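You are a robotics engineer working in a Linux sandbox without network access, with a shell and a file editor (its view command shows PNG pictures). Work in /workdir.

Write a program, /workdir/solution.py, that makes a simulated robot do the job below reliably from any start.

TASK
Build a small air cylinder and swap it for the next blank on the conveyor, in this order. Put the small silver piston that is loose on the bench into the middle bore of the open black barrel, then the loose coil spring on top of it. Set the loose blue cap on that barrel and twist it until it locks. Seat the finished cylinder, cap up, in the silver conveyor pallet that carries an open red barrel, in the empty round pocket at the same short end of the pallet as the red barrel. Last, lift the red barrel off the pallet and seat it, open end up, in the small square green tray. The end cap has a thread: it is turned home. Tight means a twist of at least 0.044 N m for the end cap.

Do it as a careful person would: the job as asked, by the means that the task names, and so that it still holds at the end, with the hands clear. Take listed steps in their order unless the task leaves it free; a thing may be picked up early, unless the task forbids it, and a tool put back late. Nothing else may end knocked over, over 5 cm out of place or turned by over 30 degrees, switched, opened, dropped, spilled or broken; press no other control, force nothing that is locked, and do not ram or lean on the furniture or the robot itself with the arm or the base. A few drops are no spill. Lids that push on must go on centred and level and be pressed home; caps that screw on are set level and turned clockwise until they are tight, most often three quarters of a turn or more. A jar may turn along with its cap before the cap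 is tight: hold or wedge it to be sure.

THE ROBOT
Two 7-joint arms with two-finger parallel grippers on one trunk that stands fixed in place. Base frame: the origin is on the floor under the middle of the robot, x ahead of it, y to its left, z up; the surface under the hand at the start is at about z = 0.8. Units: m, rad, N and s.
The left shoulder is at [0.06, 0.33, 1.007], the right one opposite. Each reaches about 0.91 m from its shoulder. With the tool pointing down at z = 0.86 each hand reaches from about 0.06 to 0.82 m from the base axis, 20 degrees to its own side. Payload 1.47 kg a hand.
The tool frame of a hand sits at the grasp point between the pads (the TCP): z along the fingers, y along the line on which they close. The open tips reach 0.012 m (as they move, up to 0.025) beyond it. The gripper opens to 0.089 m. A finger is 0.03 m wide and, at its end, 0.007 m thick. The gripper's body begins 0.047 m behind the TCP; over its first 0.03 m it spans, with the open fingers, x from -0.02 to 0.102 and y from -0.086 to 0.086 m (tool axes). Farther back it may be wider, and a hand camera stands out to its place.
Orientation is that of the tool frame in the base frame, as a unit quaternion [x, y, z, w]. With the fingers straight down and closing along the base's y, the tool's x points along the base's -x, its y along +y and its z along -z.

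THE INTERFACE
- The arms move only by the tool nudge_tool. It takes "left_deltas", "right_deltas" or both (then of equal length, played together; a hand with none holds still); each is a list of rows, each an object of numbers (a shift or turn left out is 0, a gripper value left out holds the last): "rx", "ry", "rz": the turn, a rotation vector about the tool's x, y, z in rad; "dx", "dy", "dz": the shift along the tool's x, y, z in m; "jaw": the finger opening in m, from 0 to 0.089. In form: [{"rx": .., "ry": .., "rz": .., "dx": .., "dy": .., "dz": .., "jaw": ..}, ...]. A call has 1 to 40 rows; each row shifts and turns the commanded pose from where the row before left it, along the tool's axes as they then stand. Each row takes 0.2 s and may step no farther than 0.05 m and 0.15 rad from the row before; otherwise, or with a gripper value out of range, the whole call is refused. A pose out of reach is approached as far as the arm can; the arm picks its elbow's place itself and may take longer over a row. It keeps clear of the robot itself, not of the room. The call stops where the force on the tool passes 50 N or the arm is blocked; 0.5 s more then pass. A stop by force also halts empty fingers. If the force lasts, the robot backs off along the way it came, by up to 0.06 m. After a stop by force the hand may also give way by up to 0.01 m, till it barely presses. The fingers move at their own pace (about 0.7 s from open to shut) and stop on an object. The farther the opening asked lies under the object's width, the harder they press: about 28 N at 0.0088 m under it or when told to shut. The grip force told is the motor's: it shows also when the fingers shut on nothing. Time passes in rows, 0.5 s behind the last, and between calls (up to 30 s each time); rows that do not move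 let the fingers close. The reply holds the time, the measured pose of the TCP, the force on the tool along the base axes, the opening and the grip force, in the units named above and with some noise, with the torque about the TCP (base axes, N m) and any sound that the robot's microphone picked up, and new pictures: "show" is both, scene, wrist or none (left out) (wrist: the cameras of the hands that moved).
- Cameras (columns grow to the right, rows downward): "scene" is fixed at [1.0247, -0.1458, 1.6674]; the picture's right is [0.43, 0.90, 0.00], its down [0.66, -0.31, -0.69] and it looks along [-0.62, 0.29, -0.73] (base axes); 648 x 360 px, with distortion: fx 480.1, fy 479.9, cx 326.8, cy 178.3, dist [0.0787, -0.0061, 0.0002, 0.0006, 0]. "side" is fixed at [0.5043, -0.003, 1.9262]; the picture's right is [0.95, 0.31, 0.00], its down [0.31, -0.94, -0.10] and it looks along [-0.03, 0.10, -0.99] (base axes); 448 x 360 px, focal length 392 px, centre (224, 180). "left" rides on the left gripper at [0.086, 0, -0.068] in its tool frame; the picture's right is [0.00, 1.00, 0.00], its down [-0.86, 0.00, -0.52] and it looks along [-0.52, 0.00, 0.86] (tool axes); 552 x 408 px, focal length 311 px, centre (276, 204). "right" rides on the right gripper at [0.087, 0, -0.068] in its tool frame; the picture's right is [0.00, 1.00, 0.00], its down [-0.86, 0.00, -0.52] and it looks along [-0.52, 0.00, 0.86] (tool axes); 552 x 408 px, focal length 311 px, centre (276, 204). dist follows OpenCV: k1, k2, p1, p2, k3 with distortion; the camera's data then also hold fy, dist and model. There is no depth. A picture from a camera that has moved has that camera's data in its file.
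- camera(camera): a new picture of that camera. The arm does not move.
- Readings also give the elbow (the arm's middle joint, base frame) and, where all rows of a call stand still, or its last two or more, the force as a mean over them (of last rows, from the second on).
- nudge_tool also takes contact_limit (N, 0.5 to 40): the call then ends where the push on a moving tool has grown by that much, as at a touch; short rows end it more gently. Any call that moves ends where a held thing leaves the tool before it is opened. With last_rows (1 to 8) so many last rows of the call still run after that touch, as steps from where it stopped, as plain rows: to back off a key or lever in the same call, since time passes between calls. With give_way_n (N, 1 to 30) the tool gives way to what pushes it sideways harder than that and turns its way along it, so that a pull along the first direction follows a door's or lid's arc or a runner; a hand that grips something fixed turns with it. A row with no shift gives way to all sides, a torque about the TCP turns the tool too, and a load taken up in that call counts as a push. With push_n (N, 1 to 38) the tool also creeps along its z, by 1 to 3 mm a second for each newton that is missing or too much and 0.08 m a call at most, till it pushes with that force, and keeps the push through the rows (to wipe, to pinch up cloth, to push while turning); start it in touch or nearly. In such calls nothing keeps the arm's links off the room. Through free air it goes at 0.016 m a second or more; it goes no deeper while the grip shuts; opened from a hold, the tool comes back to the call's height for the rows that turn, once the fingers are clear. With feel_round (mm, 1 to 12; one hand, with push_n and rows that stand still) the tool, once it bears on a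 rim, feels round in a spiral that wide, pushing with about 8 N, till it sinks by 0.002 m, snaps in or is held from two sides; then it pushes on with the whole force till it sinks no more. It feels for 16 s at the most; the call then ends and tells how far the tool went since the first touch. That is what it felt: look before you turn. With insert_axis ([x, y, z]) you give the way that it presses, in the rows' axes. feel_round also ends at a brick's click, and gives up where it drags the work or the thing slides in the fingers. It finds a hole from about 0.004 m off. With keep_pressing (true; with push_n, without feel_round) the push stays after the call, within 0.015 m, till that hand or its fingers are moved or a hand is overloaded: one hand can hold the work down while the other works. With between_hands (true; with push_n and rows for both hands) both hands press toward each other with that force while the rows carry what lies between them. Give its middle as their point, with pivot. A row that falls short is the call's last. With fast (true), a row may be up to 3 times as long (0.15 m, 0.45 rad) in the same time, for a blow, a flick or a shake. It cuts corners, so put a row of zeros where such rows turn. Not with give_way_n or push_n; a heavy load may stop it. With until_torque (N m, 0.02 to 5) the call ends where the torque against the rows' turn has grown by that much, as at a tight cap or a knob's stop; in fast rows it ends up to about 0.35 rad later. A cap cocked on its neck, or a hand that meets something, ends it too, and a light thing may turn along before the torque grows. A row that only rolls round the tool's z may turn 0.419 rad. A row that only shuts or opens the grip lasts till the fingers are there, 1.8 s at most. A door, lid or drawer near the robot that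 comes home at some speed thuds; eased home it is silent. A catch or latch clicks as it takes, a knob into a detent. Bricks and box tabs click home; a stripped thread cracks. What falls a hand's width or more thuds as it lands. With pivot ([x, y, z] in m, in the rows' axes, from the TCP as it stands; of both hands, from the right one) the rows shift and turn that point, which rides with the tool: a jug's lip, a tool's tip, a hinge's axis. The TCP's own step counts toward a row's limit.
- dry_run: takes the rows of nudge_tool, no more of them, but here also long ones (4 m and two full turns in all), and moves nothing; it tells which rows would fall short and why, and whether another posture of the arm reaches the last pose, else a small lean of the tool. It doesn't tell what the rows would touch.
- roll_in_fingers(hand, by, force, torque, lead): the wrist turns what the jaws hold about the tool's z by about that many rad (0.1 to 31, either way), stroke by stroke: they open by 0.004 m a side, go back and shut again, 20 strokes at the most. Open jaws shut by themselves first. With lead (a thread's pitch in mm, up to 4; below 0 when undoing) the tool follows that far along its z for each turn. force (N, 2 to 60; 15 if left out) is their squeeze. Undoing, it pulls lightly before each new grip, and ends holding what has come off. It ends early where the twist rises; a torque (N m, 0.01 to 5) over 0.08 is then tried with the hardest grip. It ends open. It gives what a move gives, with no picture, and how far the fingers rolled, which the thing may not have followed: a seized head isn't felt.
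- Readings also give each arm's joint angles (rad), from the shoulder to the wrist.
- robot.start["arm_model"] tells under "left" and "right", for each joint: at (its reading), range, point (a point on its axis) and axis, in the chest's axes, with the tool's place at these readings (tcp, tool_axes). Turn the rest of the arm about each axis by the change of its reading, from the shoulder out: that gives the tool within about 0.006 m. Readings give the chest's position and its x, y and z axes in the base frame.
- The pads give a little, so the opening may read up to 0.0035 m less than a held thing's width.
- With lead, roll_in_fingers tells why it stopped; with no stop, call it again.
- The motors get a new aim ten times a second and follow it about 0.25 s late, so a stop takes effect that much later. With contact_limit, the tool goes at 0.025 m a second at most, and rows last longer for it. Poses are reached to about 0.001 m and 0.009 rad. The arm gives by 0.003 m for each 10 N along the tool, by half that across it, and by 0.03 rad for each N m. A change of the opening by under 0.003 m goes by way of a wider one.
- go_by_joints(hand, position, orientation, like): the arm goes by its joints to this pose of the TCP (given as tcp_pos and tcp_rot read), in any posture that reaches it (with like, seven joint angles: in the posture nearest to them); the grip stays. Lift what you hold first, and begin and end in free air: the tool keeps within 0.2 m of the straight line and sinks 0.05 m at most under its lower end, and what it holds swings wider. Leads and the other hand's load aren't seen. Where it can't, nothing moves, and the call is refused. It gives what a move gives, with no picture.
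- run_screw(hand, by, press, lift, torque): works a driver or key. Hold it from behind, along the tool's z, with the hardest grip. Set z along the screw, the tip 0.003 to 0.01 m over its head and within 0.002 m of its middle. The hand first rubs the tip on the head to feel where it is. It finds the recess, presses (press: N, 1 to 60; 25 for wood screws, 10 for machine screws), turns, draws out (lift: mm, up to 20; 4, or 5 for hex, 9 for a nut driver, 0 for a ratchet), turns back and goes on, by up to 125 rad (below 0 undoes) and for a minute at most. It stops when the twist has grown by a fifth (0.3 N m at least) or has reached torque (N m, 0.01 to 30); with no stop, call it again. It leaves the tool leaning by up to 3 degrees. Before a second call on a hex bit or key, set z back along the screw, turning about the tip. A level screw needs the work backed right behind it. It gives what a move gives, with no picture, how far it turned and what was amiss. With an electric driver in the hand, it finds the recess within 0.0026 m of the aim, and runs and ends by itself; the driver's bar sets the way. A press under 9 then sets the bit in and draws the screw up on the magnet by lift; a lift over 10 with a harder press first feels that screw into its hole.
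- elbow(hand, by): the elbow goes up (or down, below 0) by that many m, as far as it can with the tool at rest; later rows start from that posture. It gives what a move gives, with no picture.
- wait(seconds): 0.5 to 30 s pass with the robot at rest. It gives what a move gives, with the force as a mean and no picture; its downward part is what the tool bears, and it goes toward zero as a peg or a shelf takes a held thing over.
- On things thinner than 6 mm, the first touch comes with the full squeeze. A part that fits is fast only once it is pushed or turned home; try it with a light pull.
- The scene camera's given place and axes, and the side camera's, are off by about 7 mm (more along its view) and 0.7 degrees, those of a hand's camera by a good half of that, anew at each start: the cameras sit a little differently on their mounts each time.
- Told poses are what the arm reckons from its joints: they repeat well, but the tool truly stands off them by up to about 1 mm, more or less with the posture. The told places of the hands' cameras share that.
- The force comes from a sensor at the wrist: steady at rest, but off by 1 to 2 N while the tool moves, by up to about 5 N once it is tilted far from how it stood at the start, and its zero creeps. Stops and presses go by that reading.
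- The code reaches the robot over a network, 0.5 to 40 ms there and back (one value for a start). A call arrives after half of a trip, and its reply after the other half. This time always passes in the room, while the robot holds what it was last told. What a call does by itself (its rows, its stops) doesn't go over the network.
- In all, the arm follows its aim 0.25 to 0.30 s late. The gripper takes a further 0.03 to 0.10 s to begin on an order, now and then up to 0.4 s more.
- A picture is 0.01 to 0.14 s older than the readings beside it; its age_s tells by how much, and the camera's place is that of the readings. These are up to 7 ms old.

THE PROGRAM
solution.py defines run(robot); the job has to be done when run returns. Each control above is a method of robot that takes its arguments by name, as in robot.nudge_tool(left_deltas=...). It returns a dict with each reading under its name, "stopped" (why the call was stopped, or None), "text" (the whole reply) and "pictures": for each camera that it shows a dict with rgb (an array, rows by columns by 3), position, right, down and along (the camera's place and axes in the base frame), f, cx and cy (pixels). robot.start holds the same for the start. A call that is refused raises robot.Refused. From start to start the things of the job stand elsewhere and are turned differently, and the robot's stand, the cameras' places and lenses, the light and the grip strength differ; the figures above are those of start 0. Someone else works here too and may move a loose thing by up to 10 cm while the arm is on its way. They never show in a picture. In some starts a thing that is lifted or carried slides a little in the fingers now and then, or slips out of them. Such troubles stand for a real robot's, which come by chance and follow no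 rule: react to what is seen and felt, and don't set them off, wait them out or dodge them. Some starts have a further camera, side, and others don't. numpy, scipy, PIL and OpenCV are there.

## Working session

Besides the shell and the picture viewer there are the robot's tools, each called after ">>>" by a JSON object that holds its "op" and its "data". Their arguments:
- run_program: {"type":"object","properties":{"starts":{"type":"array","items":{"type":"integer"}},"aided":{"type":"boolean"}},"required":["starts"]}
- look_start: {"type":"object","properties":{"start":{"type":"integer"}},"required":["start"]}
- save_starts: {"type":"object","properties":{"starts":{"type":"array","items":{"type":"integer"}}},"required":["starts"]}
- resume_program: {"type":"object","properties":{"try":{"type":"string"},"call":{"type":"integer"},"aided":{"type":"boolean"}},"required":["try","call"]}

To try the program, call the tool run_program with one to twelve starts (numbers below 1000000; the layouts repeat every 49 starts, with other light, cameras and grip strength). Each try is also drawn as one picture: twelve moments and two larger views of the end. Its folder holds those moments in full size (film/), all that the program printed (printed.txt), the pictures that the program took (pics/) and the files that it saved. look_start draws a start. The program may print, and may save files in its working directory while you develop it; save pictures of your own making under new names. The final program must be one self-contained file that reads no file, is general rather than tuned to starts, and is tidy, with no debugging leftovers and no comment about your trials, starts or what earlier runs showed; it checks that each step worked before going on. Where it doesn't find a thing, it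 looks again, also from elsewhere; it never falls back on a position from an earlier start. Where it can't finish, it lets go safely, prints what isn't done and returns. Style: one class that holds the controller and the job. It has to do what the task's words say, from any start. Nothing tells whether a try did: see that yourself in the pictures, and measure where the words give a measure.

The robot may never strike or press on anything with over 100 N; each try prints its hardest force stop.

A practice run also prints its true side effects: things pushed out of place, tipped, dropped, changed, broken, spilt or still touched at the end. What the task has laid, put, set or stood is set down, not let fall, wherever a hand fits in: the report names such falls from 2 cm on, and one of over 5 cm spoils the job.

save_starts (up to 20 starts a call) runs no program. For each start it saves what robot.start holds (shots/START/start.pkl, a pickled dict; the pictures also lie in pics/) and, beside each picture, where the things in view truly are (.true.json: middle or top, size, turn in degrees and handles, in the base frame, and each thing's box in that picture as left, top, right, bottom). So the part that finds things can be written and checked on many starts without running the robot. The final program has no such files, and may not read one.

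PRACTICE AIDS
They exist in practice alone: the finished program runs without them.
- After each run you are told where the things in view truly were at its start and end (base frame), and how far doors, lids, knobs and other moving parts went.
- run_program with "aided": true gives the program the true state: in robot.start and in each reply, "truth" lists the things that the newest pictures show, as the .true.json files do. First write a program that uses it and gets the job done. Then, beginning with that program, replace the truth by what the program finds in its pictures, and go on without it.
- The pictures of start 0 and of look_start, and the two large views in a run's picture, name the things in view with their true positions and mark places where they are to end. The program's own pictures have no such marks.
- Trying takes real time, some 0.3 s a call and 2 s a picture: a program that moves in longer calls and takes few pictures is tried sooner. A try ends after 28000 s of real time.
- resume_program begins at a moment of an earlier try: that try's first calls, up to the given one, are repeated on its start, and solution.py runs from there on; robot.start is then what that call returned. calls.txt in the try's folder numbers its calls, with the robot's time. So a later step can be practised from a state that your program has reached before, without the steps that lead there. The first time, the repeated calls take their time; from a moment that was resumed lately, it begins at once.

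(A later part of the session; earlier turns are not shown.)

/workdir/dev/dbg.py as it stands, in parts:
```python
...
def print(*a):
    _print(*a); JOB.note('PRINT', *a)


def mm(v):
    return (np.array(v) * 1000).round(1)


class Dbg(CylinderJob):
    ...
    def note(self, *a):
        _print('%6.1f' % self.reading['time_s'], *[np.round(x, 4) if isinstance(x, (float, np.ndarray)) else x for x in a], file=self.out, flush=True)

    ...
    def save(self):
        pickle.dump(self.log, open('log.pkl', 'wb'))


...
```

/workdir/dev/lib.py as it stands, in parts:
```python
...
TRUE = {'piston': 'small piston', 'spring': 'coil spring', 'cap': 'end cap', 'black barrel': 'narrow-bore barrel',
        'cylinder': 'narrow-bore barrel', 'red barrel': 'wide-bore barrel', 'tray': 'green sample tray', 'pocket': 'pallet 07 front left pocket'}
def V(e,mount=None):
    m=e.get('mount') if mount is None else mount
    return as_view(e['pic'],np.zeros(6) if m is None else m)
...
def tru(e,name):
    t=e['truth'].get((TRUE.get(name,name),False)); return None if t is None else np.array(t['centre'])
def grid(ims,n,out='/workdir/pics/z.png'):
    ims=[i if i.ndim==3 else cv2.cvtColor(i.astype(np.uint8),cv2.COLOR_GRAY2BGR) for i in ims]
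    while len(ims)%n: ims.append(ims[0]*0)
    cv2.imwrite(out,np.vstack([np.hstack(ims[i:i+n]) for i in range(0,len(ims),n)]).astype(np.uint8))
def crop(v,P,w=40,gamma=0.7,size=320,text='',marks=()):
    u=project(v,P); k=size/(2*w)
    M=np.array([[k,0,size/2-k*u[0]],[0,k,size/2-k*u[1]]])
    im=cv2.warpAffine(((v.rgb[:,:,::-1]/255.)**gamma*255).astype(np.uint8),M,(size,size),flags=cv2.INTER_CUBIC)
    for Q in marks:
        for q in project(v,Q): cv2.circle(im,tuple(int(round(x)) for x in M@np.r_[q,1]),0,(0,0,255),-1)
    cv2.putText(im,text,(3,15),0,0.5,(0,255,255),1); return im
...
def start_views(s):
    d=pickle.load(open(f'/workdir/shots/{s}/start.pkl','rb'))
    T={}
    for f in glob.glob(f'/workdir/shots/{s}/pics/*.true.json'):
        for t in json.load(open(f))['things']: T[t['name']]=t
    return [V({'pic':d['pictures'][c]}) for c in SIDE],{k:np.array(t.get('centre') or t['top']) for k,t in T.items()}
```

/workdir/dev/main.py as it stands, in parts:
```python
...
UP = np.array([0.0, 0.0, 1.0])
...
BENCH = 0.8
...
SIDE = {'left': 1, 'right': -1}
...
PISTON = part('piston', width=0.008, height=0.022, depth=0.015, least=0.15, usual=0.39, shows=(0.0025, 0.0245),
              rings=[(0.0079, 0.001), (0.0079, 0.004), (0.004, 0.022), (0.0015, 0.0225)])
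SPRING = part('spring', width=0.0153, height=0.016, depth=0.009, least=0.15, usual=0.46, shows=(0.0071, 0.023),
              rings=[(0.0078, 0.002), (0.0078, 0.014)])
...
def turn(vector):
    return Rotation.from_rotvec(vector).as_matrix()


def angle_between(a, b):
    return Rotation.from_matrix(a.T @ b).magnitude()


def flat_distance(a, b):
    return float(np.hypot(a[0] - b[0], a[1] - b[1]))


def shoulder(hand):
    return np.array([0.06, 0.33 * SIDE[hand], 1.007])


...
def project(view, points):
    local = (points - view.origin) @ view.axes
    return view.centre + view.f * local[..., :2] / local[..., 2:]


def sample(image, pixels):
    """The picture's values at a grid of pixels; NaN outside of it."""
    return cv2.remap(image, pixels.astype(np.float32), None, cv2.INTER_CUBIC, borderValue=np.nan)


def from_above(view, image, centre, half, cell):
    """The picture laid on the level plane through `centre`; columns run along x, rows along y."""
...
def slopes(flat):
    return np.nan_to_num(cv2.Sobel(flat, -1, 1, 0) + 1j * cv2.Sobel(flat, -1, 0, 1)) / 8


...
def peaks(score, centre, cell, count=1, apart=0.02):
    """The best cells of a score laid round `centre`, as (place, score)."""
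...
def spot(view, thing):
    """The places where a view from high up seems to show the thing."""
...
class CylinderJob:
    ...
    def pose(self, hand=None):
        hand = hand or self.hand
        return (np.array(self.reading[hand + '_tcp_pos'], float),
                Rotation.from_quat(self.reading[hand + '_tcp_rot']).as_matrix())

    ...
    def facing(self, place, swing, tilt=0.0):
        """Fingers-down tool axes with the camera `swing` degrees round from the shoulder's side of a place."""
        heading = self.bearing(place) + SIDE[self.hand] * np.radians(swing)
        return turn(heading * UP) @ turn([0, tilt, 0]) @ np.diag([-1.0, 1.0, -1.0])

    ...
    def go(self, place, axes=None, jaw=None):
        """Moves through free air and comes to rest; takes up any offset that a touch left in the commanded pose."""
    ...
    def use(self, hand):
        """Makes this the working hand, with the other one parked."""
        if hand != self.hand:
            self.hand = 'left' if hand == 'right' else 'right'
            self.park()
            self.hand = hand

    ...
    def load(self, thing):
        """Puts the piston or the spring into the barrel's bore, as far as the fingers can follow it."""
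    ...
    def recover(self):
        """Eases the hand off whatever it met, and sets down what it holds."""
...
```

View /workdir/pics/z.png

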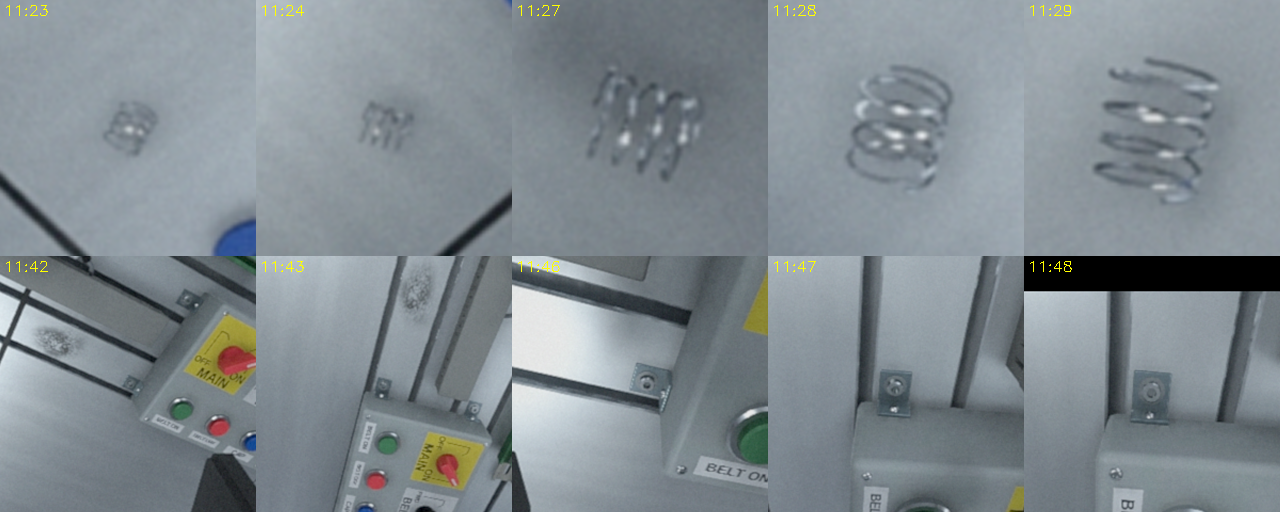

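```bash
cd /workdir; grep -H -i "slipped\|left the tool" runs/*/say.txt | cut -c1-200; echo; for d in runs/02*; do echo -n "$(basename $d): "; grep -c PICKED $d/say.txt; done | tr '\n' ' '; python - <<'E'
import pickle
d=pickle.load(open('/workdir/shots/0/start.pkl','rb'))
for j in d['arm_model']['right']['joints'] if 'joints' in d['arm_model']['right'] else d['arm_model']['right']: print(j)
E
```

```text
runs/021_start11/say.txt: 168.5 PRINT Trouble: the cap slipped out of the fingers.
runs/021_start11/say.txt: 169.2 STOP call 134 right [0.4649, -0.2507, 0.8789] F [0.4, 0.2, 0.2] jaw 0.0289 0.0 stopped in row 1 (right hand): the held thing left the tool; the commanded pose is now th
runs/021_start14/say.txt:  52.5 STOP call 40 right [0.4335, -0.173, 0.8951] F [0.1, 0.5, -0.4] jaw 0.0 22.7 stopped in row 9 (right hand): the held thing left the tool; the commanded pose is now the m
runs/021_start14/say.txt:  52.5 PRINT Trouble: the piston slipped out of the fingers.
runs/021_start17/say.txt: 114.5 STOP call 78 right [0.4304, -0.1822, 0.8896] F [-0.5, 1.7, -0.1] jaw 0.0049 0.2 stopped in row 8 (right hand): the held thing left the tool; the commanded pose is now t
runs/021_start17/say.txt: 114.5 PRINT Trouble: the spring slipped out of the fingers.
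runs/021_start17/say.txt: 303.9 STOP call 238 right [0.3241, 0.0003, 0.8791] F [0.2, -0.4, 0.1] jaw 0.0287 0.0 stopped in row 6 (right hand): the held thing left the tool; the commanded pose is now th
runs/021_start17/say.txt: 303.9 PRINT Trouble: the cap slipped out of the fingers.
runs/021_start4/say.txt:  56.5 STOP call 40 right [0.3843, -0.2081, 0.8939] F [0.5, -0.3, 0.4] jaw 0.0 22.7 stopped in row 9 (right hand): the held thing left the tool; the commanded pose is now the m
runs/021_start4/say.txt:  56.5 PRINT Trouble: the piston slipped out of the fingers.
runs/021_start8/say.txt:  49.8 PRINT Trouble: the piston slipped out of the fingers.
runs/021_start8/say.txt:  50.8 STOP call 39 right [0.312, -0.0299, 0.8782] F [-0.2, -0.2, 0.7] jaw 0.0 23.1 stopped in row 2 (right hand): the held thing left the tool; the commanded pose is now the m
runs/021_start8/say.txt: 148.6 STOP call 115 right [0.4865, -0.1686, 0.8956] F [-0.3, 0.2, 0.2] jaw 0.0 20.5 stopped in row 4 (right hand): the held thing left the tool; the commanded pose is now the 
runs/021_start8/say.txt: 148.6 PRINT Trouble: the piston slipped out of the fingers.
runs/022_start14/say.txt: 147.5 PRINT Trouble the cap slipped out of the fingers
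runs/022_start14/say.txt: 148.2 STOP call 111 right [0.4361, -0.1707, 0.8927] F [0.3, 0.6, 0.7] jaw 0.0293 0.0 stopped in row 2 (right hand): the held thing left the tool; the commanded pose is now th
runs/022_start14/say.txt:    raise RuntimeError(f'the {name} slipped out of the fingers')
runs/022_start14/say.txt:RuntimeError: the cap slipped out of the fingers
runs/022_start4/say.txt: 190.3 STOP call 130 right [0.3371, -0.3007, 0.8773] F [-0.3, -0.5, 0.1] jaw 0.0047 0.0 stopped in row 9 (right hand): the held thing left the tool; the commanded pose is now t
runs/022_start4/say.txt: 190.3 PRINT Trouble the spring slipped out of the fingers
runs/022_start4/say.txt: 223.8 STOP call 152 right [0.3073, -0.249, 0.8814] F [0.1, -0.9, 0.1] jaw 0.0 23.0 stopped in row 13 (right hand): the held thing left the tool; the commanded pose is now the 
runs/022_start4/say.txt: 223.8 PRINT Trouble the piston slipped out of the fingers
runs/022_start8/say.txt: 184.9 PRINT Trouble the spring slipped out of the fingers
runs/025_start4/say.txt:  80.8 PRINT Trouble: the piston slipped out of the fingers.
runs/025_start4/say.txt:  81.9 STOP call 56 right [0.435, -0.1864, 0.8599] F [0.2, -0.7, 0.4] jaw 0.0 22.7 stopped in row 1 (right hand): the held thing left the tool; the commanded pose is now the me
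runs/026_start11/say.txt: 108.2 PRINT Trouble: the spring slipped out of the fingers.
runs/026_start11/say.txt: 108.9 STOP call 78 right [0.3686, -0.2129, 0.8452] F [0.1, 0.4, 0.0] jaw 0.0044 0.1 stopped in row 1 (right hand): the held thing left the tool; the commanded pose is now the

020_start6: 0 021_start10: 0 021_start11: 3 021_start12: 5 021_start13: 5 021_start14: 1 021_start15: 9 021_start17: 4 021_start4: 1 021_start8: 2 021_start9: 5 022_start11: 7 022_start14: 4 022_start17: 7 022_start4: 6 022_start8: 6 023_start8: 0 024_start8: 0 025_start10: 5 025_start14: 5 025_start4: 6 025_start8: 6 026_start11: 2 026_start15: 5 026_start17: 5 026_start8: 5 at
range
point
axis
slides
tcp
tool_axes
```

```bash
cd /workdir/dev; cat > t.py <<'E'
from lib import *
ims=[]
for run,idx in (('021_start4',(19,20,21,22)),('021_start8',(30,31,32,33)),('021_start14',(19,20,21,22))):
    L=load(run)
    for i in idx:
        e=L[i]; v=V(e); ims.append(crop(v,tru(e,'piston'),w=45,size=280,text=f'{run}:{i}'))
grid(ims,4)
E
python t.py
```

```text
(no output)
```

View /workdir/pics/z.png

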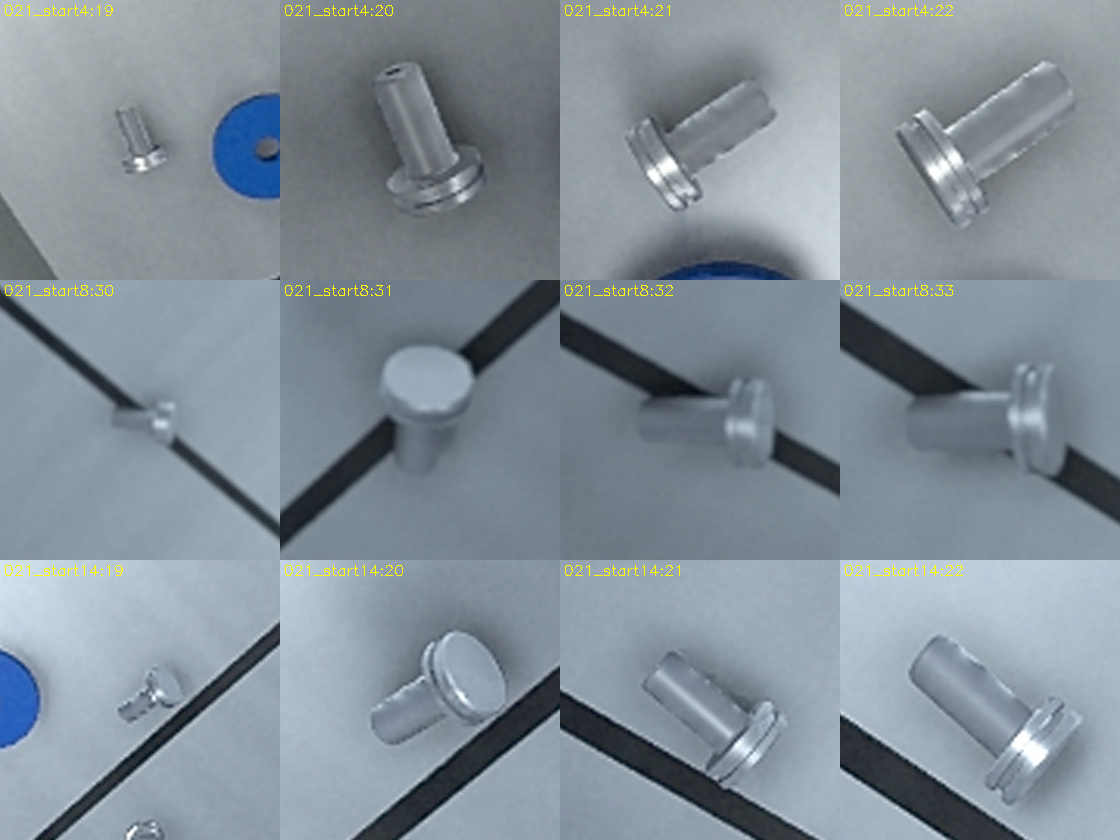

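```bash
cd /workdir/dev; cat > e12.py <<'E'


class Exp(Dbg):
    def joints(self):
        m = self.robot.start['arm_model'][self.hand]
        q = np.array(self.reading[self.hand + '_joint angles']) - m['at']
        R, t, pts = np.eye(3), np.zeros(3), []
        for a, p, d in zip(np.array(m['axis']), np.array(m['point']), q):
            pts.append(R @ p + t)
            r = turn(a * d); t = R @ (p - r @ p) + t; R = R @ r
        return np.array(pts) + [0, 0, 1.007]

    def run(self):
        self.use('right')
        self.note(self.robot.start['arm_model']['right']['range'])
        for x, y in ((0.29, -0.33), (0.33, -0.15), (0.48, -0.25), (0.45, 0.03)):
            place = np.array([x, y, 0.94])
            for swing in (60, 90, 120, 150, 210, 240, 270, 300):
                try:
                    self.go(place, self.facing(place, swing), 0.016)
                    self.go(place, self.facing(place, swing, 1.1))
                    P = self.joints()
                    self.note(x, y, swing, 'ok', 'heights', mm(P[3:, 2] - self.pose()[0][2]), 'wrist', P[5], np.round(self.reading['right_joint angles'], 1))
                    self.go(place, self.facing(place, swing))
                except RuntimeError as e:
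                    self.note(x, y, swing, 'FAIL', e, np.degrees(np.arcsin(self.pose()[1][2, 0])))
                    self.recover()


def run(robot):
    global JOB
    JOB = Exp(robot)
    try:
        JOB.run()
    except Exception:
        import traceback; JOB.note(traceback.format_exc())
    finally:
        JOB.save()
E
cat main.py dbg.py e12.py > ../solution.py
```

```text
(no output)
```

>>> {"op": "run_program", "data": {"starts": [11], "aided": true}}

```text
start 11: the program ran to its end; ended at 264 s after 102 calls; force stops 1, the hardest at 64 N; side effects: none; picture: runs/027_start11/film.png
truly, at the start (base frame, m): small piston middle [0.423, -0.032, 0.811], turned 38.0 degrees; barrel black top [0.343, -0.153, 0.802], turned -163.0 degrees; coil spring middle [0.427, -0.348, 0.808], turned -71.0 degrees; narrow-bore barrel middle [0.343, -0.153, 0.812], turned -126.0 degrees; pallet 07 front left pocket top [0.711, 0.224, 0.965], turned -90.0 degrees; wide-bore barrel middle [0.711, 0.158, 0.977], turned -80.0 degrees; green sample tray top [0.535, -0.093, 0.804], turned -177.0 degrees; end cap middle [0.465, -0.25, 0.804], turned -90.0 degrees; green sample tray middle [0.535, -0.093, 0.805], turned -177.0 degrees
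truly, at the end (base frame, m): small piston middle [0.423, -0.032, 0.811], turned 38.0 degrees; barrel black top [0.343, -0.153, 0.802], turned -163.0 degrees; coil spring middle [0.427, -0.348, 0.808], turned -71.0 degrees; narrow-bore barrel middle [0.343, -0.153, 0.812], turned -126.0 degrees; pallet 07 front left pocket top [0.711, 0.224, 0.965], turned -90.0 degrees; wide-bore barrel middle [0.711, 0.158, 0.977], turned -80.0 degrees; green sample tray top [0.535, -0.093, 0.804], turned -177.0 degrees; green sample tray middle [0.535, -0.093, 0.805], turned -177.0 degrees; left data plug front screw middle [0.69, -0.039, 0.864], turned to 0.0 degrees (shut 0.0, open 720.0); left data plug middle [0.714, -0.039, 0.856], turned -90.0 degrees; relay module middle [0.635, -0.175, 0.821], turned -78.0 degrees; end cap middle [0.465, -0.25, 0.804], turned -90.0 degrees; workpiece pallet middle [0.767, 0.191, 0.951], turned -90.0 degrees; breaker box door middle [0.261, -0.133, 0.65], turned to 0.0 degrees (shut 0.0, open 100.0); left data cable middle [0.76, -0.042, 0.651]
truly, parts that move: belt start button slides from 0 (shut) to 3 (open) mm: -0 at the start, -0 to -0 on the way, -0 at the end; belt stop button slides from 0 (shut) to 3 (open) mm: -0 at the start, -0 to -0 on the way, -0 at the end; breaker box door turns from 0 (shut) to 100 (open) degrees: 0 at the start, 0 to 0 on the way, 0 at the end; cap feed button slides from 0 (shut) to 3 (open) mm: -0 at the start, -0 to -0 on the way, -0 at the end; main switch turns from 0 (shut) to 90 (open) degrees: 90 at the start, 90 to 90 on the way, 90 at the end; spring feed button slides from 0 (shut) to 3 (open) mm: -0 at the start, -0 to -0 on the way, -0 at the end; left data plug front screw turns from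 0 (shut) to 720 (open) degrees: 0 at the start, 0 to 0 on the way, 0 at the end; right data plug front screw turns from 0 (shut) to 720 (open) degrees: 0 at the start, 0 to 0 on the way, 0 at the end
```

```bash
cd /workdir; cut -c1-200 runs/027_start11/say.txt
```

```text
   5.0 [[-3.05433, 3.05433], [-2.02458, 2.05949], [-3.05433, 3.05433], [-0.05236, 3.15905], [-3.05433, 3.05433], [-1.65806, 3.10669], [-3.05433, 3.05433]]
  10.1 0.29 -0.33 60 ok heights [273.8 149.2 149.2  67.7] wrist [ 0.3345 -0.5358  1.0891] [ 1.1 -0.8 -1.5  2.4  0.1  1.6 -2.2]
  17.0 0.29 -0.33 90 ok heights [224.  131.3 131.3  68. ] wrist [ 0.2171 -0.5403  1.0712] [ 0.6 -1.  -1.3  2.7  0.   1.3 -1.9]
  23.9 0.29 -0.33 120 ok heights [149.  109.9 109.9  67.7] wrist [ 0.1134 -0.4832  1.05  ] [ 0.  -1.3 -1.2  3.  -0.1  1.1 -1.6]
  30.2 0.29 -0.33 150 FAIL a pose is out of reach 37.3367
  44.4 0.29 -0.33 210 FAIL a pose is out of reach 47.3821
  63.0 0.29 -0.33 240 ok heights [323.  156.6 156.6  67.1] wrist [ 0.143  -0.1879  1.0969] [ 0.7 -0.7  0.3  3.  -0.8  1.5  2.3]
  69.9 0.29 -0.33 270 ok heights [364.3 169.3 169.3  67.6] wrist [ 0.2504 -0.1387  1.1086] [ 0.6 -0.3  0.2  2.6 -0.7  1.7  2.6]
  76.8 0.29 -0.33 300 ok heights [360.3 174.4 174.4  67.3] wrist [ 0.3589 -0.1528  1.1146] [ 0.5 -0.   0.   2.4 -0.5  1.8  2.8]
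  89.9 0.33 -0.15 60 ok heights [ 95.1 114.8 114.8  68.9] wrist [ 0.4922 -0.3139  1.054 ] [ 2.1 -1.5 -1.5  2.1 -0.4  1.7 -1.6]
  96.8 0.33 -0.15 90 ok heights [49.6 92.8 92.8 68. ] wrist [ 0.3973 -0.3802  1.0323] [ 1.7 -1.6 -1.5  2.4 -0.5  1.3 -1.3]
 103.6 0.33 -0.15 120 ok heights [24.8 71.8 71.8 68.2] wrist [ 0.2842 -0.3938  1.0107] [ 1.3 -1.7 -1.6  2.8 -0.8  0.9 -0.9]
 110.5 0.33 -0.15 150 ok heights [94.9 49.2 49.2 68. ] wrist [ 0.1928 -0.3629  0.9889] [ 1.  -1.5 -1.7  3.1 -1.3  0.4 -0.4]
 118.2 0.33 -0.15 210 ok heights [291.  143.2 143.2  67.9] wrist [ 0.1298 -0.2298  1.0825] [ 1.  -0.9 -0.1  3.1 -1.6  0.8  2. ]
 125.1 0.33 -0.15 240 ok heights [358.9 159.1 159.1  67.1] wrist [ 0.13   -0.1116  1.0987] [ 1.2 -0.4  0.1  2.8 -1.1  1.3  2.4]
 132.0 0.33 -0.15 270 ok heights [361.1 167.  167.   67.5] wrist [ 0.1861 -0.0141  1.1067] [ 1.2 -0.   0.   2.4 -0.8  1.6  2.5]
 138.8 0.33 -0.15 300 ok heights [339.5 171.  171.   67.2] wrist [0.2817 0.0378 1.1102] [ 1.1  0.2 -0.1  2.1 -0.5  1.8  2.7]
 150.5 0.48 -0.25 60 ok heights [132.1 123.2 123.2  68.5] wrist [ 0.5623 -0.4608  1.0632] [ 2.  -1.3 -1.6  1.7 -0.3  1.7 -1.7]
 157.4 0.48 -0.25 90 ok heights [105.7 101.9 101.9  68.6] wrist [ 0.448  -0.4856  1.0418] [ 1.6 -1.4 -1.5  2.1 -0.4  1.2 -1.4]
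 164.3 0.48 -0.25 120 ok heights [101.7  75.8  75.8  68.3] wrist [ 0.3413 -0.4541  1.0158] [ 1.3 -1.5 -1.6  2.6 -0.6  0.6 -1. ]
 171.2 0.48 -0.25 150 ok heights [286.4  45.5  45.5  67.8] wrist [ 0.2773 -0.4038  0.9857] [ 1.3 -0.7 -1.7  2.8 -1.  -0.4 -0.2]
 178.8 0.48 -0.25 210 ok heights [355.7 155.8 155.8  67.9] wrist [ 0.2739 -0.2397  1.0953] [ 0.9 -0.4 -0.5  2.8 -1.9  0.8  2.3]
 185.7 0.48 -0.25 240 ok heights [363.4 159.3 159.3  67.6] wrist [ 0.3107 -0.1367  1.0988] [ 1.1 -0.1 -0.4  2.5 -1.3  1.2  2.4]
 192.6 0.48 -0.25 270 ok heights [335.7 159.  159.   67.5] wrist [ 0.3892 -0.0674  1.0988] [ 1.3  0.3 -0.7  2.1 -0.8  1.4  2.3]
 199.5 0.48 -0.25 300 ok heights [278.3 158.  158.   67.8] wrist [ 0.491  -0.0456  1.0975] [ 1.1  0.6 -0.7  1.7 -0.4  1.7  2.3]
 213.5 0.45 0.03 60 ok heights [196.5 163.8 163.8  68.7] wrist [ 0.6204 -0.0745  1.1042] [ 0.6  0.9 -0.3  1.   0.9  2.2 -2.4]
 220.4 0.45 0.03 90 ok heights [288.4 160.3 160.3  67.5] wrist [ 0.544  -0.1499  1.1003] [ 0.7  0.6 -0.5  1.7  1.1  1.7 -2.4]
 227.3 0.45 0.03 120 ok heights [339.5 156.6 156.6  68.1] wrist [ 0.4383 -0.1752  1.097 ] [ 1.   0.3 -0.7  2.1  1.4  1.3 -2.3]
 234.2 0.45 0.03 150 ok heights [360.9 160.4 160.4  68.4] wrist [ 0.3399 -0.1399  1.0999] [ 1.4 -0.  -0.8  2.4  1.9  0.6 -2.4]
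 241.8 0.45 0.03 210 ok heights [243.4  92.   92.   68.5] wrist [ 0.2419 -0.0916  1.0318] [ 2.4  0.9 -1.6  2.6 -0.2 -0.3  1.3]
 249.0 0.45 0.03 240 ok heights [245.2 121.5 121.5  67.7] wrist [0.222  0.0215 1.0618] [ 2.4  0.9 -1.5  2.3 -0.4  0.5  1.7]
 255.9 0.45 0.03 270 ok heights [213.9 127.8 127.8  67.9] wrist [0.2521 0.1356 1.068 ] [ 2.   1.  -1.2  1.8 -0.2  1.2  1.8]
 263.7 STOP call 99 right [0.4533, 0.0305, 0.9521] F [-0.4, -4.7, 3.1] jaw 0.0156 0.0 stopped in row 3 (right hand): the force on the tool passed its limit at 64 N (the readings are from after the sto
 263.7     ['stops so far: 1, the hardest at 64 N']
 263.7 0.45 0.03 300 FAIL the hand was stopped on its way 58.5736
 264.5 msg call 100 right [0.4521, 0.0302, 0.9642] F [0.4, 0.6, -1.1] jaw 0.0156 0.1 
 264.5     ['stops so far: 1, the hardest at 64 N']
```

```bash
cd /workdir/dev; cat ds.py; cat > t.py <<'E'
from lib import *
import os
rows=[]
def leads(v,T,tag):
    for l in spot(v,PISTON):
        d={n:flat_distance(l.place,p) for n,p in T.items() if p is not None}
        n=min(d,key=d.get) if d else None
        ok=n and d[n]<0.02
        if l.place[0]>0.2 and min(flat_distance(l.place,shoulder(h)) for h in SIDE)<0.68:
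            rows.append((tag,n if ok else None,float(l.score),l.place,v))
for s in range(49):
    vs,T=start_views(s)
    for v in vs: leads(v,{n:T.get(TRUE[n]) for n in('piston','spring')},f's{s}')
for d in sorted(glob.glob('/workdir/runs/02[1-6]*')):
    if not os.path.exists(d+'/log.pkl'): continue
    try: L=load(d.split('/')[-1])
    except Exception as ex: continue
    for i,e in enumerate(L):
        if e['tag'].startswith('overview') and e['truth']:
            v=V(e); T={}
            for n in('piston','spring'):
                t=e['truth'].get((TRUE[n],False))
                if t: T[n+('L' if t['tilt']>20 else '')]=np.array(t['centre'])
            leads(v,T,d.split('/')[-1]+':%d'%i)
pickle.dump([(a,b,c,d,crop(v,d+0.008*UP,w=45,size=150,text='%.2f %.2f %.2f'%(c,d[0],d[1]))) for a,b,c,d,v in rows],open('leads.pkl','wb'))
for k in ('piston','spring','pistonL','springL',None):
    s=np.array([r[2] for r in rows if r[1]==k]); print(k,len(s),np.percentile(s,[0,5,10,25,50,75,90,100]) if len(s) else '')
E
time python t.py
```

```text
"""dataset of overview views with the true silver places"""
exec(open('/workdir/dev/lib.py').read())
import os
def dataset(limit=7):
    D=[]
    for d in sorted(glob.glob('/workdir/runs/019*')+glob.glob('/workdir/runs/021*')+glob.glob('/workdir/runs/02[5-9]*')+glob.glob('/workdir/runs/03*')):
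        if not os.path.exists(d+'/log.pkl'): continue
        name=d.split('/')[-1]; L=load(name); n=0
        for i,e in enumerate(L):
            if 'overview' not in e['tag'] or e['held']: continue
            T={}
            for k in ('piston','spring'):
                t=e['truth'].get((TRUE[k],False))
                if t and t['tilt']<5 and abs(t['foot_top_z'][0]-0.8)<0.0012: T[k]=np.r_[t['centre'][:2],BENCH]
            if T and n<limit: D.append((name,i,V(e),T)); n+=1
    for s in range(49):
        vs,T=start_views(s)
        for k,v in enumerate(vs): D.append((f's{s}',k,v,{'piston':np.r_[T['small piston'][:2],BENCH],'spring':np.r_[T['coil spring'][:2],BENCH]}))
    return D
def visible(v,p):
    u=project(v,p+0.01*UP)
    if ((p-v.origin)@v.axes[:,2])<0.05 or not (12<u[0]<540 and 12<u[1]<396): return False
    return tinted(v,'black')[int(u[1])-8:int(u[1])+9,int(u[0])-8:int(u[0])+9].mean()<0.5
piston 166 [0.19 0.23 0.27 0.35 0.54 0.63 0.73 0.88]
spring 266 [0.15 0.21 0.24 0.33 0.45 0.58 0.71 1.08]
pistonL 80 [0.15 0.18 0.21 0.24 0.31 0.36 0.41 0.66]
springL 21 [0.19 0.2  0.24 0.28 0.36 0.46 0.5  0.54]
None 2027 [0.15 0.16 0.16 0.18 0.21 0.27 0.34 0.77]
real	7m54.963s
user	7m40.546s
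sys	0m19.436s
```

```bash
cd /workdir/dev; cat > t.py <<'E'
from lib import *
R=pickle.load(open('leads.pkl','rb'))
F=sorted([r for r in R if r[1] is None],key=lambda r:-r[2])
seen=[];ims=[]
for r in F:
    k=[q for q in seen if flat_distance(q,r[3])<0.02]
    if len(k)>=2: continue
    seen.append(r[3]); im=r[4].copy(); cv2.putText(im,r[0].replace('_start','_'),(3,145),0,0.4,(0,0,255),1); ims.append(im)
    if len(ims)==48: break
grid(ims,8)
E
python t.py
```

```text
(no output)
```

View /workdir/pics/z.png

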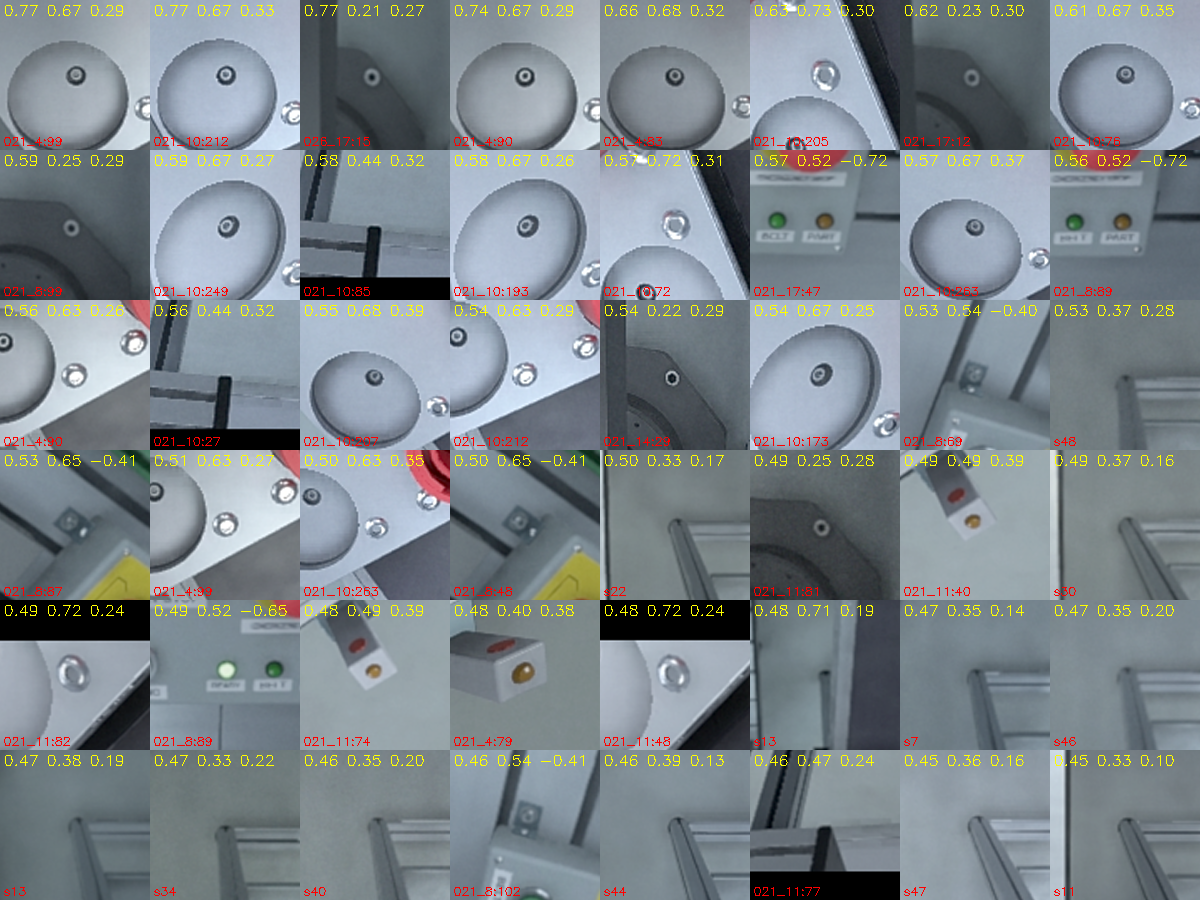

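```bash
cd /workdir; sed -n '120,$p' runs/026_start11/say.txt | grep -E "STOP|found|PRINT|located (spring|piston)|PICKED|overview of" | cut -c1-170 | head -90
```

```text
 251.4    overview of [ 0.5738 -0.5219  0.8   ] 150
 257.4    overview of [ 0.5013 -0.4673  0.8   ] 60
 261.3    overview of [ 0.5417 -0.3659  0.8   ] 150
 264.9    overview of [ 0.3859 -0.2504  0.8   ] 150
 267.4    overview of [ 0.645  -0.4587  0.8   ] 60
 270.6    found spring [ 0.6438 -0.4591  0.8   ] off [ 259.8 -208.1] tilt 90
 290.9    located spring [ 0.6442 -0.4577  0.8   ] [('piston', 0.23), ('spring', 0.3)] off [ 260.2 -206.7] tilt 90
 292.6 STOP call 205 right [0.6298, -0.5242, 0.8829] F [1.1, -1.9, 0.3] jaw 0.0364 0.1 stopped in row 5 (right hand): the force on the tool passed its limit at 58 N (the 
 292.6 PRINT Trouble: the hand was stopped on its way.
 311.8    located spring [ 0.644  -0.4521  0.8   ] [('piston', 0.25), ('spring', 0.29)] off [ 302.  -299.1] tilt 0
 311.8 PRINT Trouble: that is the piston, not the spring.
 323.7 STOP call 226 right [0.3443, -0.1531, 0.8495] F [0.3, -0.1, 0.8] jaw 0.0036 0.0 stopped in row 29 (right hand): the force on the tool changed by as much as was ask
 325.8    overview of [ 0.3859 -0.2504  0.8   ] 60
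 328.7    overview of [ 0.5735 -0.5214  0.8   ] 150
 333.4    overview of [ 0.5381 -0.4541  0.8   ] 60
 337.4    found spring [ 0.5386 -0.4582  0.8   ] off [ 154.6 -207.2] tilt 90
 356.3    located spring [ 0.5392 -0.4534  0.8   ] [('piston', 0.27), ('spring', 0.33)] off [ 155.2 -202.4] tilt 90
 358.4 STOP call 252 right [0.5433, -0.4779, 0.8808] F [1.0, -0.3, 2.2] jaw 0.0255 0.9 stopped in row 7 (right hand): the force on the tool passed its limit at 50 N (the 
 358.4 PRINT Trouble: the hand was stopped on its way.
 380.1    located spring [ 0.5393 -0.4531  0.8   ] [('piston', 0.27), ('spring', 0.33)] off [ 155.3 -202.1] tilt 90
 383.0 STOP call 271 right [0.5547, -0.4843, 0.8795] F [2.6, -2.3, -1.7] jaw 0.0356 1.5 stopped in row 11 (right hand): the force on the tool passed its limit at 55 N (th
 383.0 PRINT Trouble: the hand was stopped on its way.
 403.4    located spring [ 0.5392 -0.4572  0.8   ] [('piston', 0.27), ('spring', 0.31)] off [ 196.2 -304.2] tilt 0
 403.4 PRINT Trouble: that is the piston, not the spring.
 414.9 STOP call 292 right [0.3435, -0.1533, 0.8495] F [0.3, 0.0, 0.7] jaw 0.0023 0.1 stopped in row 30 (right hand): the force on the tool changed by as much as was aske
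 417.1    overview of [ 0.3859 -0.2504  0.8   ] 60
 419.9    overview of [ 0.5273 -0.3558  0.8   ] 150
 424.3    overview of [ 0.645  -0.4581  0.8   ] 60
 428.1    found spring [ 0.644  -0.4591  0.8   ] off [ 260.  -208.1] tilt 90
 448.6    located spring [ 0.6444 -0.4527  0.8   ] [('piston', 0.26), ('spring', 0.29)] off [ 301.4 -299.7] tilt 0
 448.6 PRINT Trouble: that is the piston, not the spring.
 460.7 STOP call 322 right [0.3428, -0.1542, 0.8493] F [0.3, 0.0, 0.4] jaw 0.0031 0.1 stopped in row 30 (right hand): the force on the tool changed by as much as was aske
 462.8    overview of [ 0.3859 -0.2504  0.8   ] 60
 465.6    overview of [ 0.3859 -0.2504  0.8   ] 150
 469.7    overview of [ 0.5387 -0.5196  0.8   ] 60
 474.0    overview of [ 0.5394 -0.4604  0.8   ] 150
 477.9    found spring [ 0.5419 -0.4536  0.8   ] off [ 157.9 -202.6] tilt 90
 501.6    located spring [ 0.5394 -0.4531  0.8   ] [('piston', 0.28), ('spring', 0.34)] off [ 155.4 -202.1] tilt 90
 504.8 STOP call 352 right [0.545, -0.4721, 0.88] F [0.2, 0.7, 1.7] jaw 0.0252 0.0 stopped in row 12 (right hand): the force on the tool passed its limit at 50 N (the rea
 504.8 PRINT Trouble: the hand was stopped on its way.
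 526.8    located spring [ 0.5393 -0.4534  0.8   ] [('piston', 0.23), ('spring', 0.32)] off [ 155.3 -202.4] tilt 90
 529.6 STOP call 369 right [0.5545, -0.4854, 0.8799] F [2.9, -2.6, -1.9] jaw 0.0328 1.8 stopped in row 10 (right hand): the force on the tool passed its limit at 56 N (th
 529.6 PRINT Trouble: the hand was stopped on its way.
 552.4    located spring [ 0.5394 -0.452   0.8   ] [('piston', 0.27), ('spring', 0.31)] off [ 196.4 -299. ] tilt 0
 552.4 PRINT Trouble: that is the piston, not the spring.
 564.0 STOP call 391 right [0.3429, -0.1535, 0.8494] F [0.4, 0.2, 0.6] jaw 0.0036 0.0 stopped in row 30 (right hand): the force on the tool changed by as much as was aske
 566.1    overview of [ 0.3859 -0.2504  0.8   ] 60
 569.0    overview of [ 0.3859 -0.2504  0.8   ] 150
 573.1    overview of [ 0.5384 -0.5193  0.8   ] 60
 577.4    found spring [ 0.5355 -0.5238  0.8   ] off [ 151.5 -272.8] tilt 90
 597.2    located spring None [('piston', 0.16), ('spring', 0.2)]
 597.2 PRINT Trouble: the spring is not where it was seen.
 601.6 PRINT Not done: putting the spring on the piston; setting the cap on the barrel; tightening the cap; seating the cylinder in the pallet; seating the red barrel in 
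```

```bash
cd /workdir/dev; cat > cs.py <<'E'
"""dataset of close-look triples at silver things"""
from lib import *
import os,re
def triples():
    D=[]
    for d in sorted(glob.glob('/workdir/runs/019*')+glob.glob('/workdir/runs/02[1256]*')+glob.glob('/workdir/runs/02[89]*')+glob.glob('/workdir/runs/03*')):
        if not os.path.exists(d+'/log.pkl'): continue
        name=d.split('/')[-1]; L=load(name); i=0
        while i<len(L)-2:
            E=L[i:i+3]
            if all(('locate' in e['tag'] and 'pick' in e['tag'] or e['tag'].startswith('locate')) and not e['held'] and e['pose'][0][2]<0.9 and e['mount'] is not None for e in E) \
               and flat_distance(E[0]['pose'][0],E[1]['pose'][0])<0.004 and angle_between(E[0]['pose'][1],E[1]['pose'][1])>1 and angle_between(E[2]['pose'][1],E[1]['pose'][1])<0.05:
                guess=np.r_[E[1]['pose'][0][:2],BENCH]; kind=None; tt=None
                for n in('piston','spring'):
                    t=E[2]['truth'].get((TRUE[n],False))
                    if t and flat_distance(t['centre'],guess)<0.02 and t['foot_top_z'][0]<0.8012: kind=n+('L' if t['tilt']>20 else ''); tt=t
                D.append(dict(name=f'{name}:{i}',pics=[dict(pic=e['pic'],mount=e['mount']) for e in E],guess=guess,kind=kind,t=tt)); i+=3
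            else: i+=1
    return D
if __name__=='__main__':
    D=triples(); pickle.dump(D,open('/tmp/close.pkl','wb'))
    from collections import Counter; print(Counter(d['kind'] for d in D))
    for d in D:
        if d['kind'] is None: print(d['name'],d['guess'])
E
time python cs.py
```

```text
Counter({'spring': 55, 'piston': 43, None: 20, 'pistonL': 6, 'springL': 2})
019_start0:11 [ 0.44 -0.19  0.8 ]
019_start3:11 [ 0.53 -0.06  0.8 ]
019_start4:62 [ 0.26 -0.64  0.8 ]
019_start8:22 [ 0.54 -0.31  0.8 ]
021_start10:151 [0.26 0.13 0.8 ]
021_start10:161 [0.26 0.14 0.8 ]
021_start8:37 [ 0.54 -0.32  0.8 ]
022_start4:6 [ 0.26 -0.2   0.8 ]
026_start11:46 [ 0.54 -0.46  0.8 ]
026_start11:59 [ 0.64 -0.46  0.8 ]
026_start11:64 [ 0.65 -0.46  0.8 ]
026_start11:74 [ 0.54 -0.46  0.8 ]
026_start11:79 [ 0.54 -0.45  0.8 ]
026_start11:84 [ 0.54 -0.45  0.8 ]
026_start11:94 [ 0.64 -0.46  0.8 ]
026_start11:105 [ 0.54 -0.45  0.8 ]
026_start11:110 [ 0.54 -0.45  0.8 ]
026_start11:115 [ 0.54 -0.45  0.8 ]
026_start11:125 [ 0.54 -0.52  0.8 ]
026_start17:22 [ 0.24 -0.05  0.8 ]
real	0m22.039s
user	0m18.579s
sys	0m1.815s
```

```bash
cd /workdir/dev; cat > top.py <<'E'
def edge_field(view, centre, half, cell):
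    """The picture's edges on the level plane through `centre`, as complex numbers of twice their direction."""
    slope = slopes(from_above(view, view.shade, centre, half, cell))
    return slope ** 2 / (np.abs(slope) ** 2 + (0.03 * cell * view.f / np.linalg.norm(view.origin - centre)) ** 2)


def contours(thing, eye):
    """The curves that a silver part shows to an eye, in the part's own axes and from its middle."""
    share = np.linspace(-0.5, 0.5, 160 if thing is SPRING else 30)
    if thing is SPRING:
        return [np.column_stack([RS * np.cos(2 * np.pi * TURNS * share), HAND * RS * np.sin(2 * np.pi * TURNS * share), HS * share])]
    side = np.arctan2(eye[1], eye[0]) + np.pi * share
    round_ = np.column_stack([np.cos(side), np.sin(side), 0 * side])
    rims = [radius * round_ + height * UP for radius, height in ((0.0079, -0.011), (0.0079, -0.007), (0.004, 0.011))]
    return rims + [0.004 * round_[end] + (0.003 + 0.015 * share[:, None]) * UP for end in (0, -1)]


def fit_toppled(views, thing, guess, half):
    """Fits a silver part that lies on its side; tells its middle, the way its top points and how well it fits."""
    cell, n, centre, fits = 0.0004, 45, np.r_[guess[:2], BENCH + thing.lies[0]], []
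    fields = [cv2.GaussianBlur(np.dstack([e.real, e.imag]), (0, 0), BLUR)
              for e in (edge_field(view, centre, half + n * cell, cell) for view in views)]
    for heading in np.radians(np.arange(0, 360, 6)):
        for roll in np.radians((0, 90, 180, 270) if thing is SPRING and heading < np.pi else (0,)):
            axes, score = Rotation.from_euler('ZYZ', [heading, thing.lies[1], roll]).as_matrix(), 0
            for view, field in zip(views, fields):
                eye, kernel, count = view.origin - centre, np.zeros((2 * n + 1,) * 2, complex), 0
                for curve in contours(thing, eye @ axes):
                    points = curve @ axes.T
                    flat = (points - (points - eye) * points[:, 2:] / (points[:, 2:] - eye[2])) @ [1, 1j, 0] / cell
                    along = np.gradient(flat)
                    np.add.at(kernel, (n + np.rint(flat.imag).astype(int), n + np.rint(flat.real).astype(int)), -along ** 2 / np.abs(along))
                    count += np.abs(along).sum()
                template = np.dstack([kernel.real, kernel.imag]).astype(np.float32) / np.float32(count)
                score = score + cv2.matchTemplate(field.astype(np.float32), template, cv2.TM_CCORR) / len(views)
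            fits.append((*peaks(score, centre, cell)[0], axes[:, 2]))
    return max(fits, key=lambda item: item[1])
PISTON.lies = (0.0062, np.radians(102.3)); SPRING.lies = (0.00765, np.pi / 2)
RS, TURNS, HAND, HS, BLUR = 0.0071, 4, 1, 0.015, 1.0
E
cat > t.py <<'E'
from lib import *
exec(open('top.py').read())
D=pickle.load(open('/tmp/close.pkl','rb'))
S=[d for d in D if d['kind']=='springL']
for RS,TURNS,HAND,HS in [(0.0071,4,1,0.015),(0.0071,4,-1,0.015),(0.0071,3.5,1,0.015),(0.0071,4.5,1,0.015),(0.0071,5,1,0.015),(0.0075,4,1,0.015),(0.0071,4,1,0.016),(0.0071,4,1,0.014),(0.0067,4,1,0.015)]:
    t=time.time(); o=[]
    for d in S:
        p,s,a=fit_toppled([V(e) for e in d['pics']],SPRING,d['guess'],0.012); o.append((round(float(s),2),((p-d['t']['centre'])*1000).round(1),round(np.degrees(np.arctan2(a[1],a[0]))),d['t']['yaw']))
    print(RS,TURNS,HAND,HS,o,round(time.time()-t,1))
for d in D:
    if d['kind']=='pistonL':
        p,s,a=fit_toppled([V(e) for e in d['pics']],PISTON,d['guess'],0.012); print(d['name'],s,((p-d['t']['centre'])*1000).round(1),round(np.degrees(np.arctan2(a[1],a[0]))),d['t']['yaw'])
E
python t.py
```

```text
0.0071 4 1 0.015 [(0.26, array([ 0.3,  1.9, -0.3]), 114, 23.0), (0.26, array([ 0.1,  0.7, -0.3]), 114, 23.0)] 2.1
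0.0071 4 -1 0.015 [(0.24, array([-0.5,  0.3, -0.3]), 114, 23.0), (0.24, array([-0.7,  0.7, -0.3]), 114, 23.0)] 2.0
0.0071 3.5 1 0.015 [(0.27, array([-0.1,  1.5, -0.3]), 114, 23.0), (0.26, array([-0.3,  1.5, -0.3]), 114, 23.0)] 2.0
0.0071 4.5 1 0.015 [(0.23, array([ 0.3,  1.1, -0.3]), 120, 23.0), (0.25, array([ 0.1,  2.3, -0.3]), 120, 23.0)] 1.9
0.0071 5 1 0.015 [(0.24, array([ 0.3,  1.5, -0.3]), 114, 23.0), (0.23, array([-0.3,  0.7, -0.3]), 108, 23.0)] 2.0
0.0075 4 1 0.015 [(0.26, array([ 0.3,  0.7, -0.3]), 114, 23.0), (0.28, array([ 0.1,  0.7, -0.3]), 114, 23.0)] 2.1
0.0071 4 1 0.016 [(0.25, array([ 0.7,  1.5, -0.3]), 114, 23.0), (0.25, array([ 0.5,  1.5, -0.3]), 114, 23.0)] 2.1
0.0071 4 1 0.014 [(0.24, array([ 0.3,  1.9, -0.3]), 114, 23.0), (0.24, array([ 0.5,  1.9, -0.3]), 120, 23.0)] 2.2
0.0067 4 1 0.015 [(0.25, array([ 0.7,  1.9, -0.3]), 114, 23.0), (0.25, array([ 0.5,  1.9, -0.3]), 114, 23.0)] 2.2
021_start14:20 0.41290423 [ 0.9 -1.1  0.2] 174 84.0
021_start4:20 0.37229678 [0.5 2.1 0.2] 84 174.0
021_start4:26 0.4040649 [-0.2  2.8  0.2] 84 174.0
021_start8:31 0.30138728 [-0.6 -0.3  0.2] -144 120.0
021_start8:43 0.30923337 [0.2 0.  0.2] -138 120.0
021_start8:115 0.2959409 [-0.1  0.   0.2] -144 120.0
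```

```bash
cd /workdir/dev; cat > t.py <<'E'
from lib import *
exec(open('top.py').read())
D=pickle.load(open('/tmp/close.pkl','rb'))
d=[d for d in D if d['kind']=='springL'][0]
vs=[V(e) for e in d['pics']]
# continuous fit of a helix to the ridge response
def ridge(v):
    s=v.shade; return cv2.GaussianBlur(np.abs(s-cv2.medianBlur(s.astype(np.float32),5)*0-cv2.blur(s,(15,15))),(0,0),0.8)
R=[ridge(v) for v in vs]
def helix(x,hand):
    c=np.array([x[0]/1000+0.384,x[1]/1000-0.251,0.80765]); sh=np.linspace(-.5,.5,200)
    A=Rotation.from_euler('ZYZ',[x[2],np.pi/2,x[3]]).as_matrix()
    return c+np.c_[x[4]/1000*np.cos(2*np.pi*x[5]*sh),hand*x[4]/1000*np.sin(2*np.pi*x[5]*sh),x[6]/1000*sh]@A.T
from scipy.optimize import minimize
res=[]
for hand in(1,-1):
  for turns in(3.5,4,4.5,5):
    for ph in np.arange(0,6.2,0.8):
        f=lambda x:-sum(np.nanmean(sample(r,project(v,helix(x,hand))[None])) for r,v in zip(R,vs))+0.02*(x[6]-15)**2+0.3*(x[4]-7.2)**2
        r=minimize(f,[0,1,2.0,ph,7.2,turns,15],method='Powell',options=dict(maxfev=500)); res.append((r.fun,hand,r.x))
res.sort(key=lambda r:r[0])
for r in res[:8]: print(r)
_,hand,x=res[0]
c=np.array([0.384,-0.250,0.808])
grid([crop(v,c,w=30,size=400) for v in vs]+[crop(v,c,w=30,size=400,marks=[helix(x,hand)]) for v in vs],3)
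E
python t.py
```

```text
(np.float64(-0.43345290247834767), 1, array([ 0.49,  0.01,  1.98,  5.05,  7.12,  3.36, 14.84]))
(np.float64(-0.43329768372207406), 1, array([ 0.46,  0.08,  1.98,  5.16,  7.12,  3.37, 14.9 ]))
(np.float64(-0.43282468116614076), 1, array([ 0.48,  0.11,  1.98,  5.19,  7.13,  3.35, 14.82]))
(np.float64(-0.4320412103853786), 1, array([ 0.53, -0.08,  1.98,  4.94,  7.12,  3.36, 14.86]))
(np.float64(-0.43191194795485666), 1, array([ 0.37,  0.26,  1.98,  5.48,  7.1 ,  3.42, 15.  ]))
(np.float64(-0.43184043096429947), 1, array([ 0.36,  0.33,  1.98,  5.56,  7.13,  3.41, 15.  ]))
(np.float64(-0.4317854036946036), 1, array([ 0.31,  0.55,  1.98, -0.4 ,  7.12,  3.44, 15.04]))
(np.float64(-0.43043016723533145), 1, array([ 0.19,  0.66,  1.98, -0.2 ,  7.1 ,  3.45, 15.01]))
```

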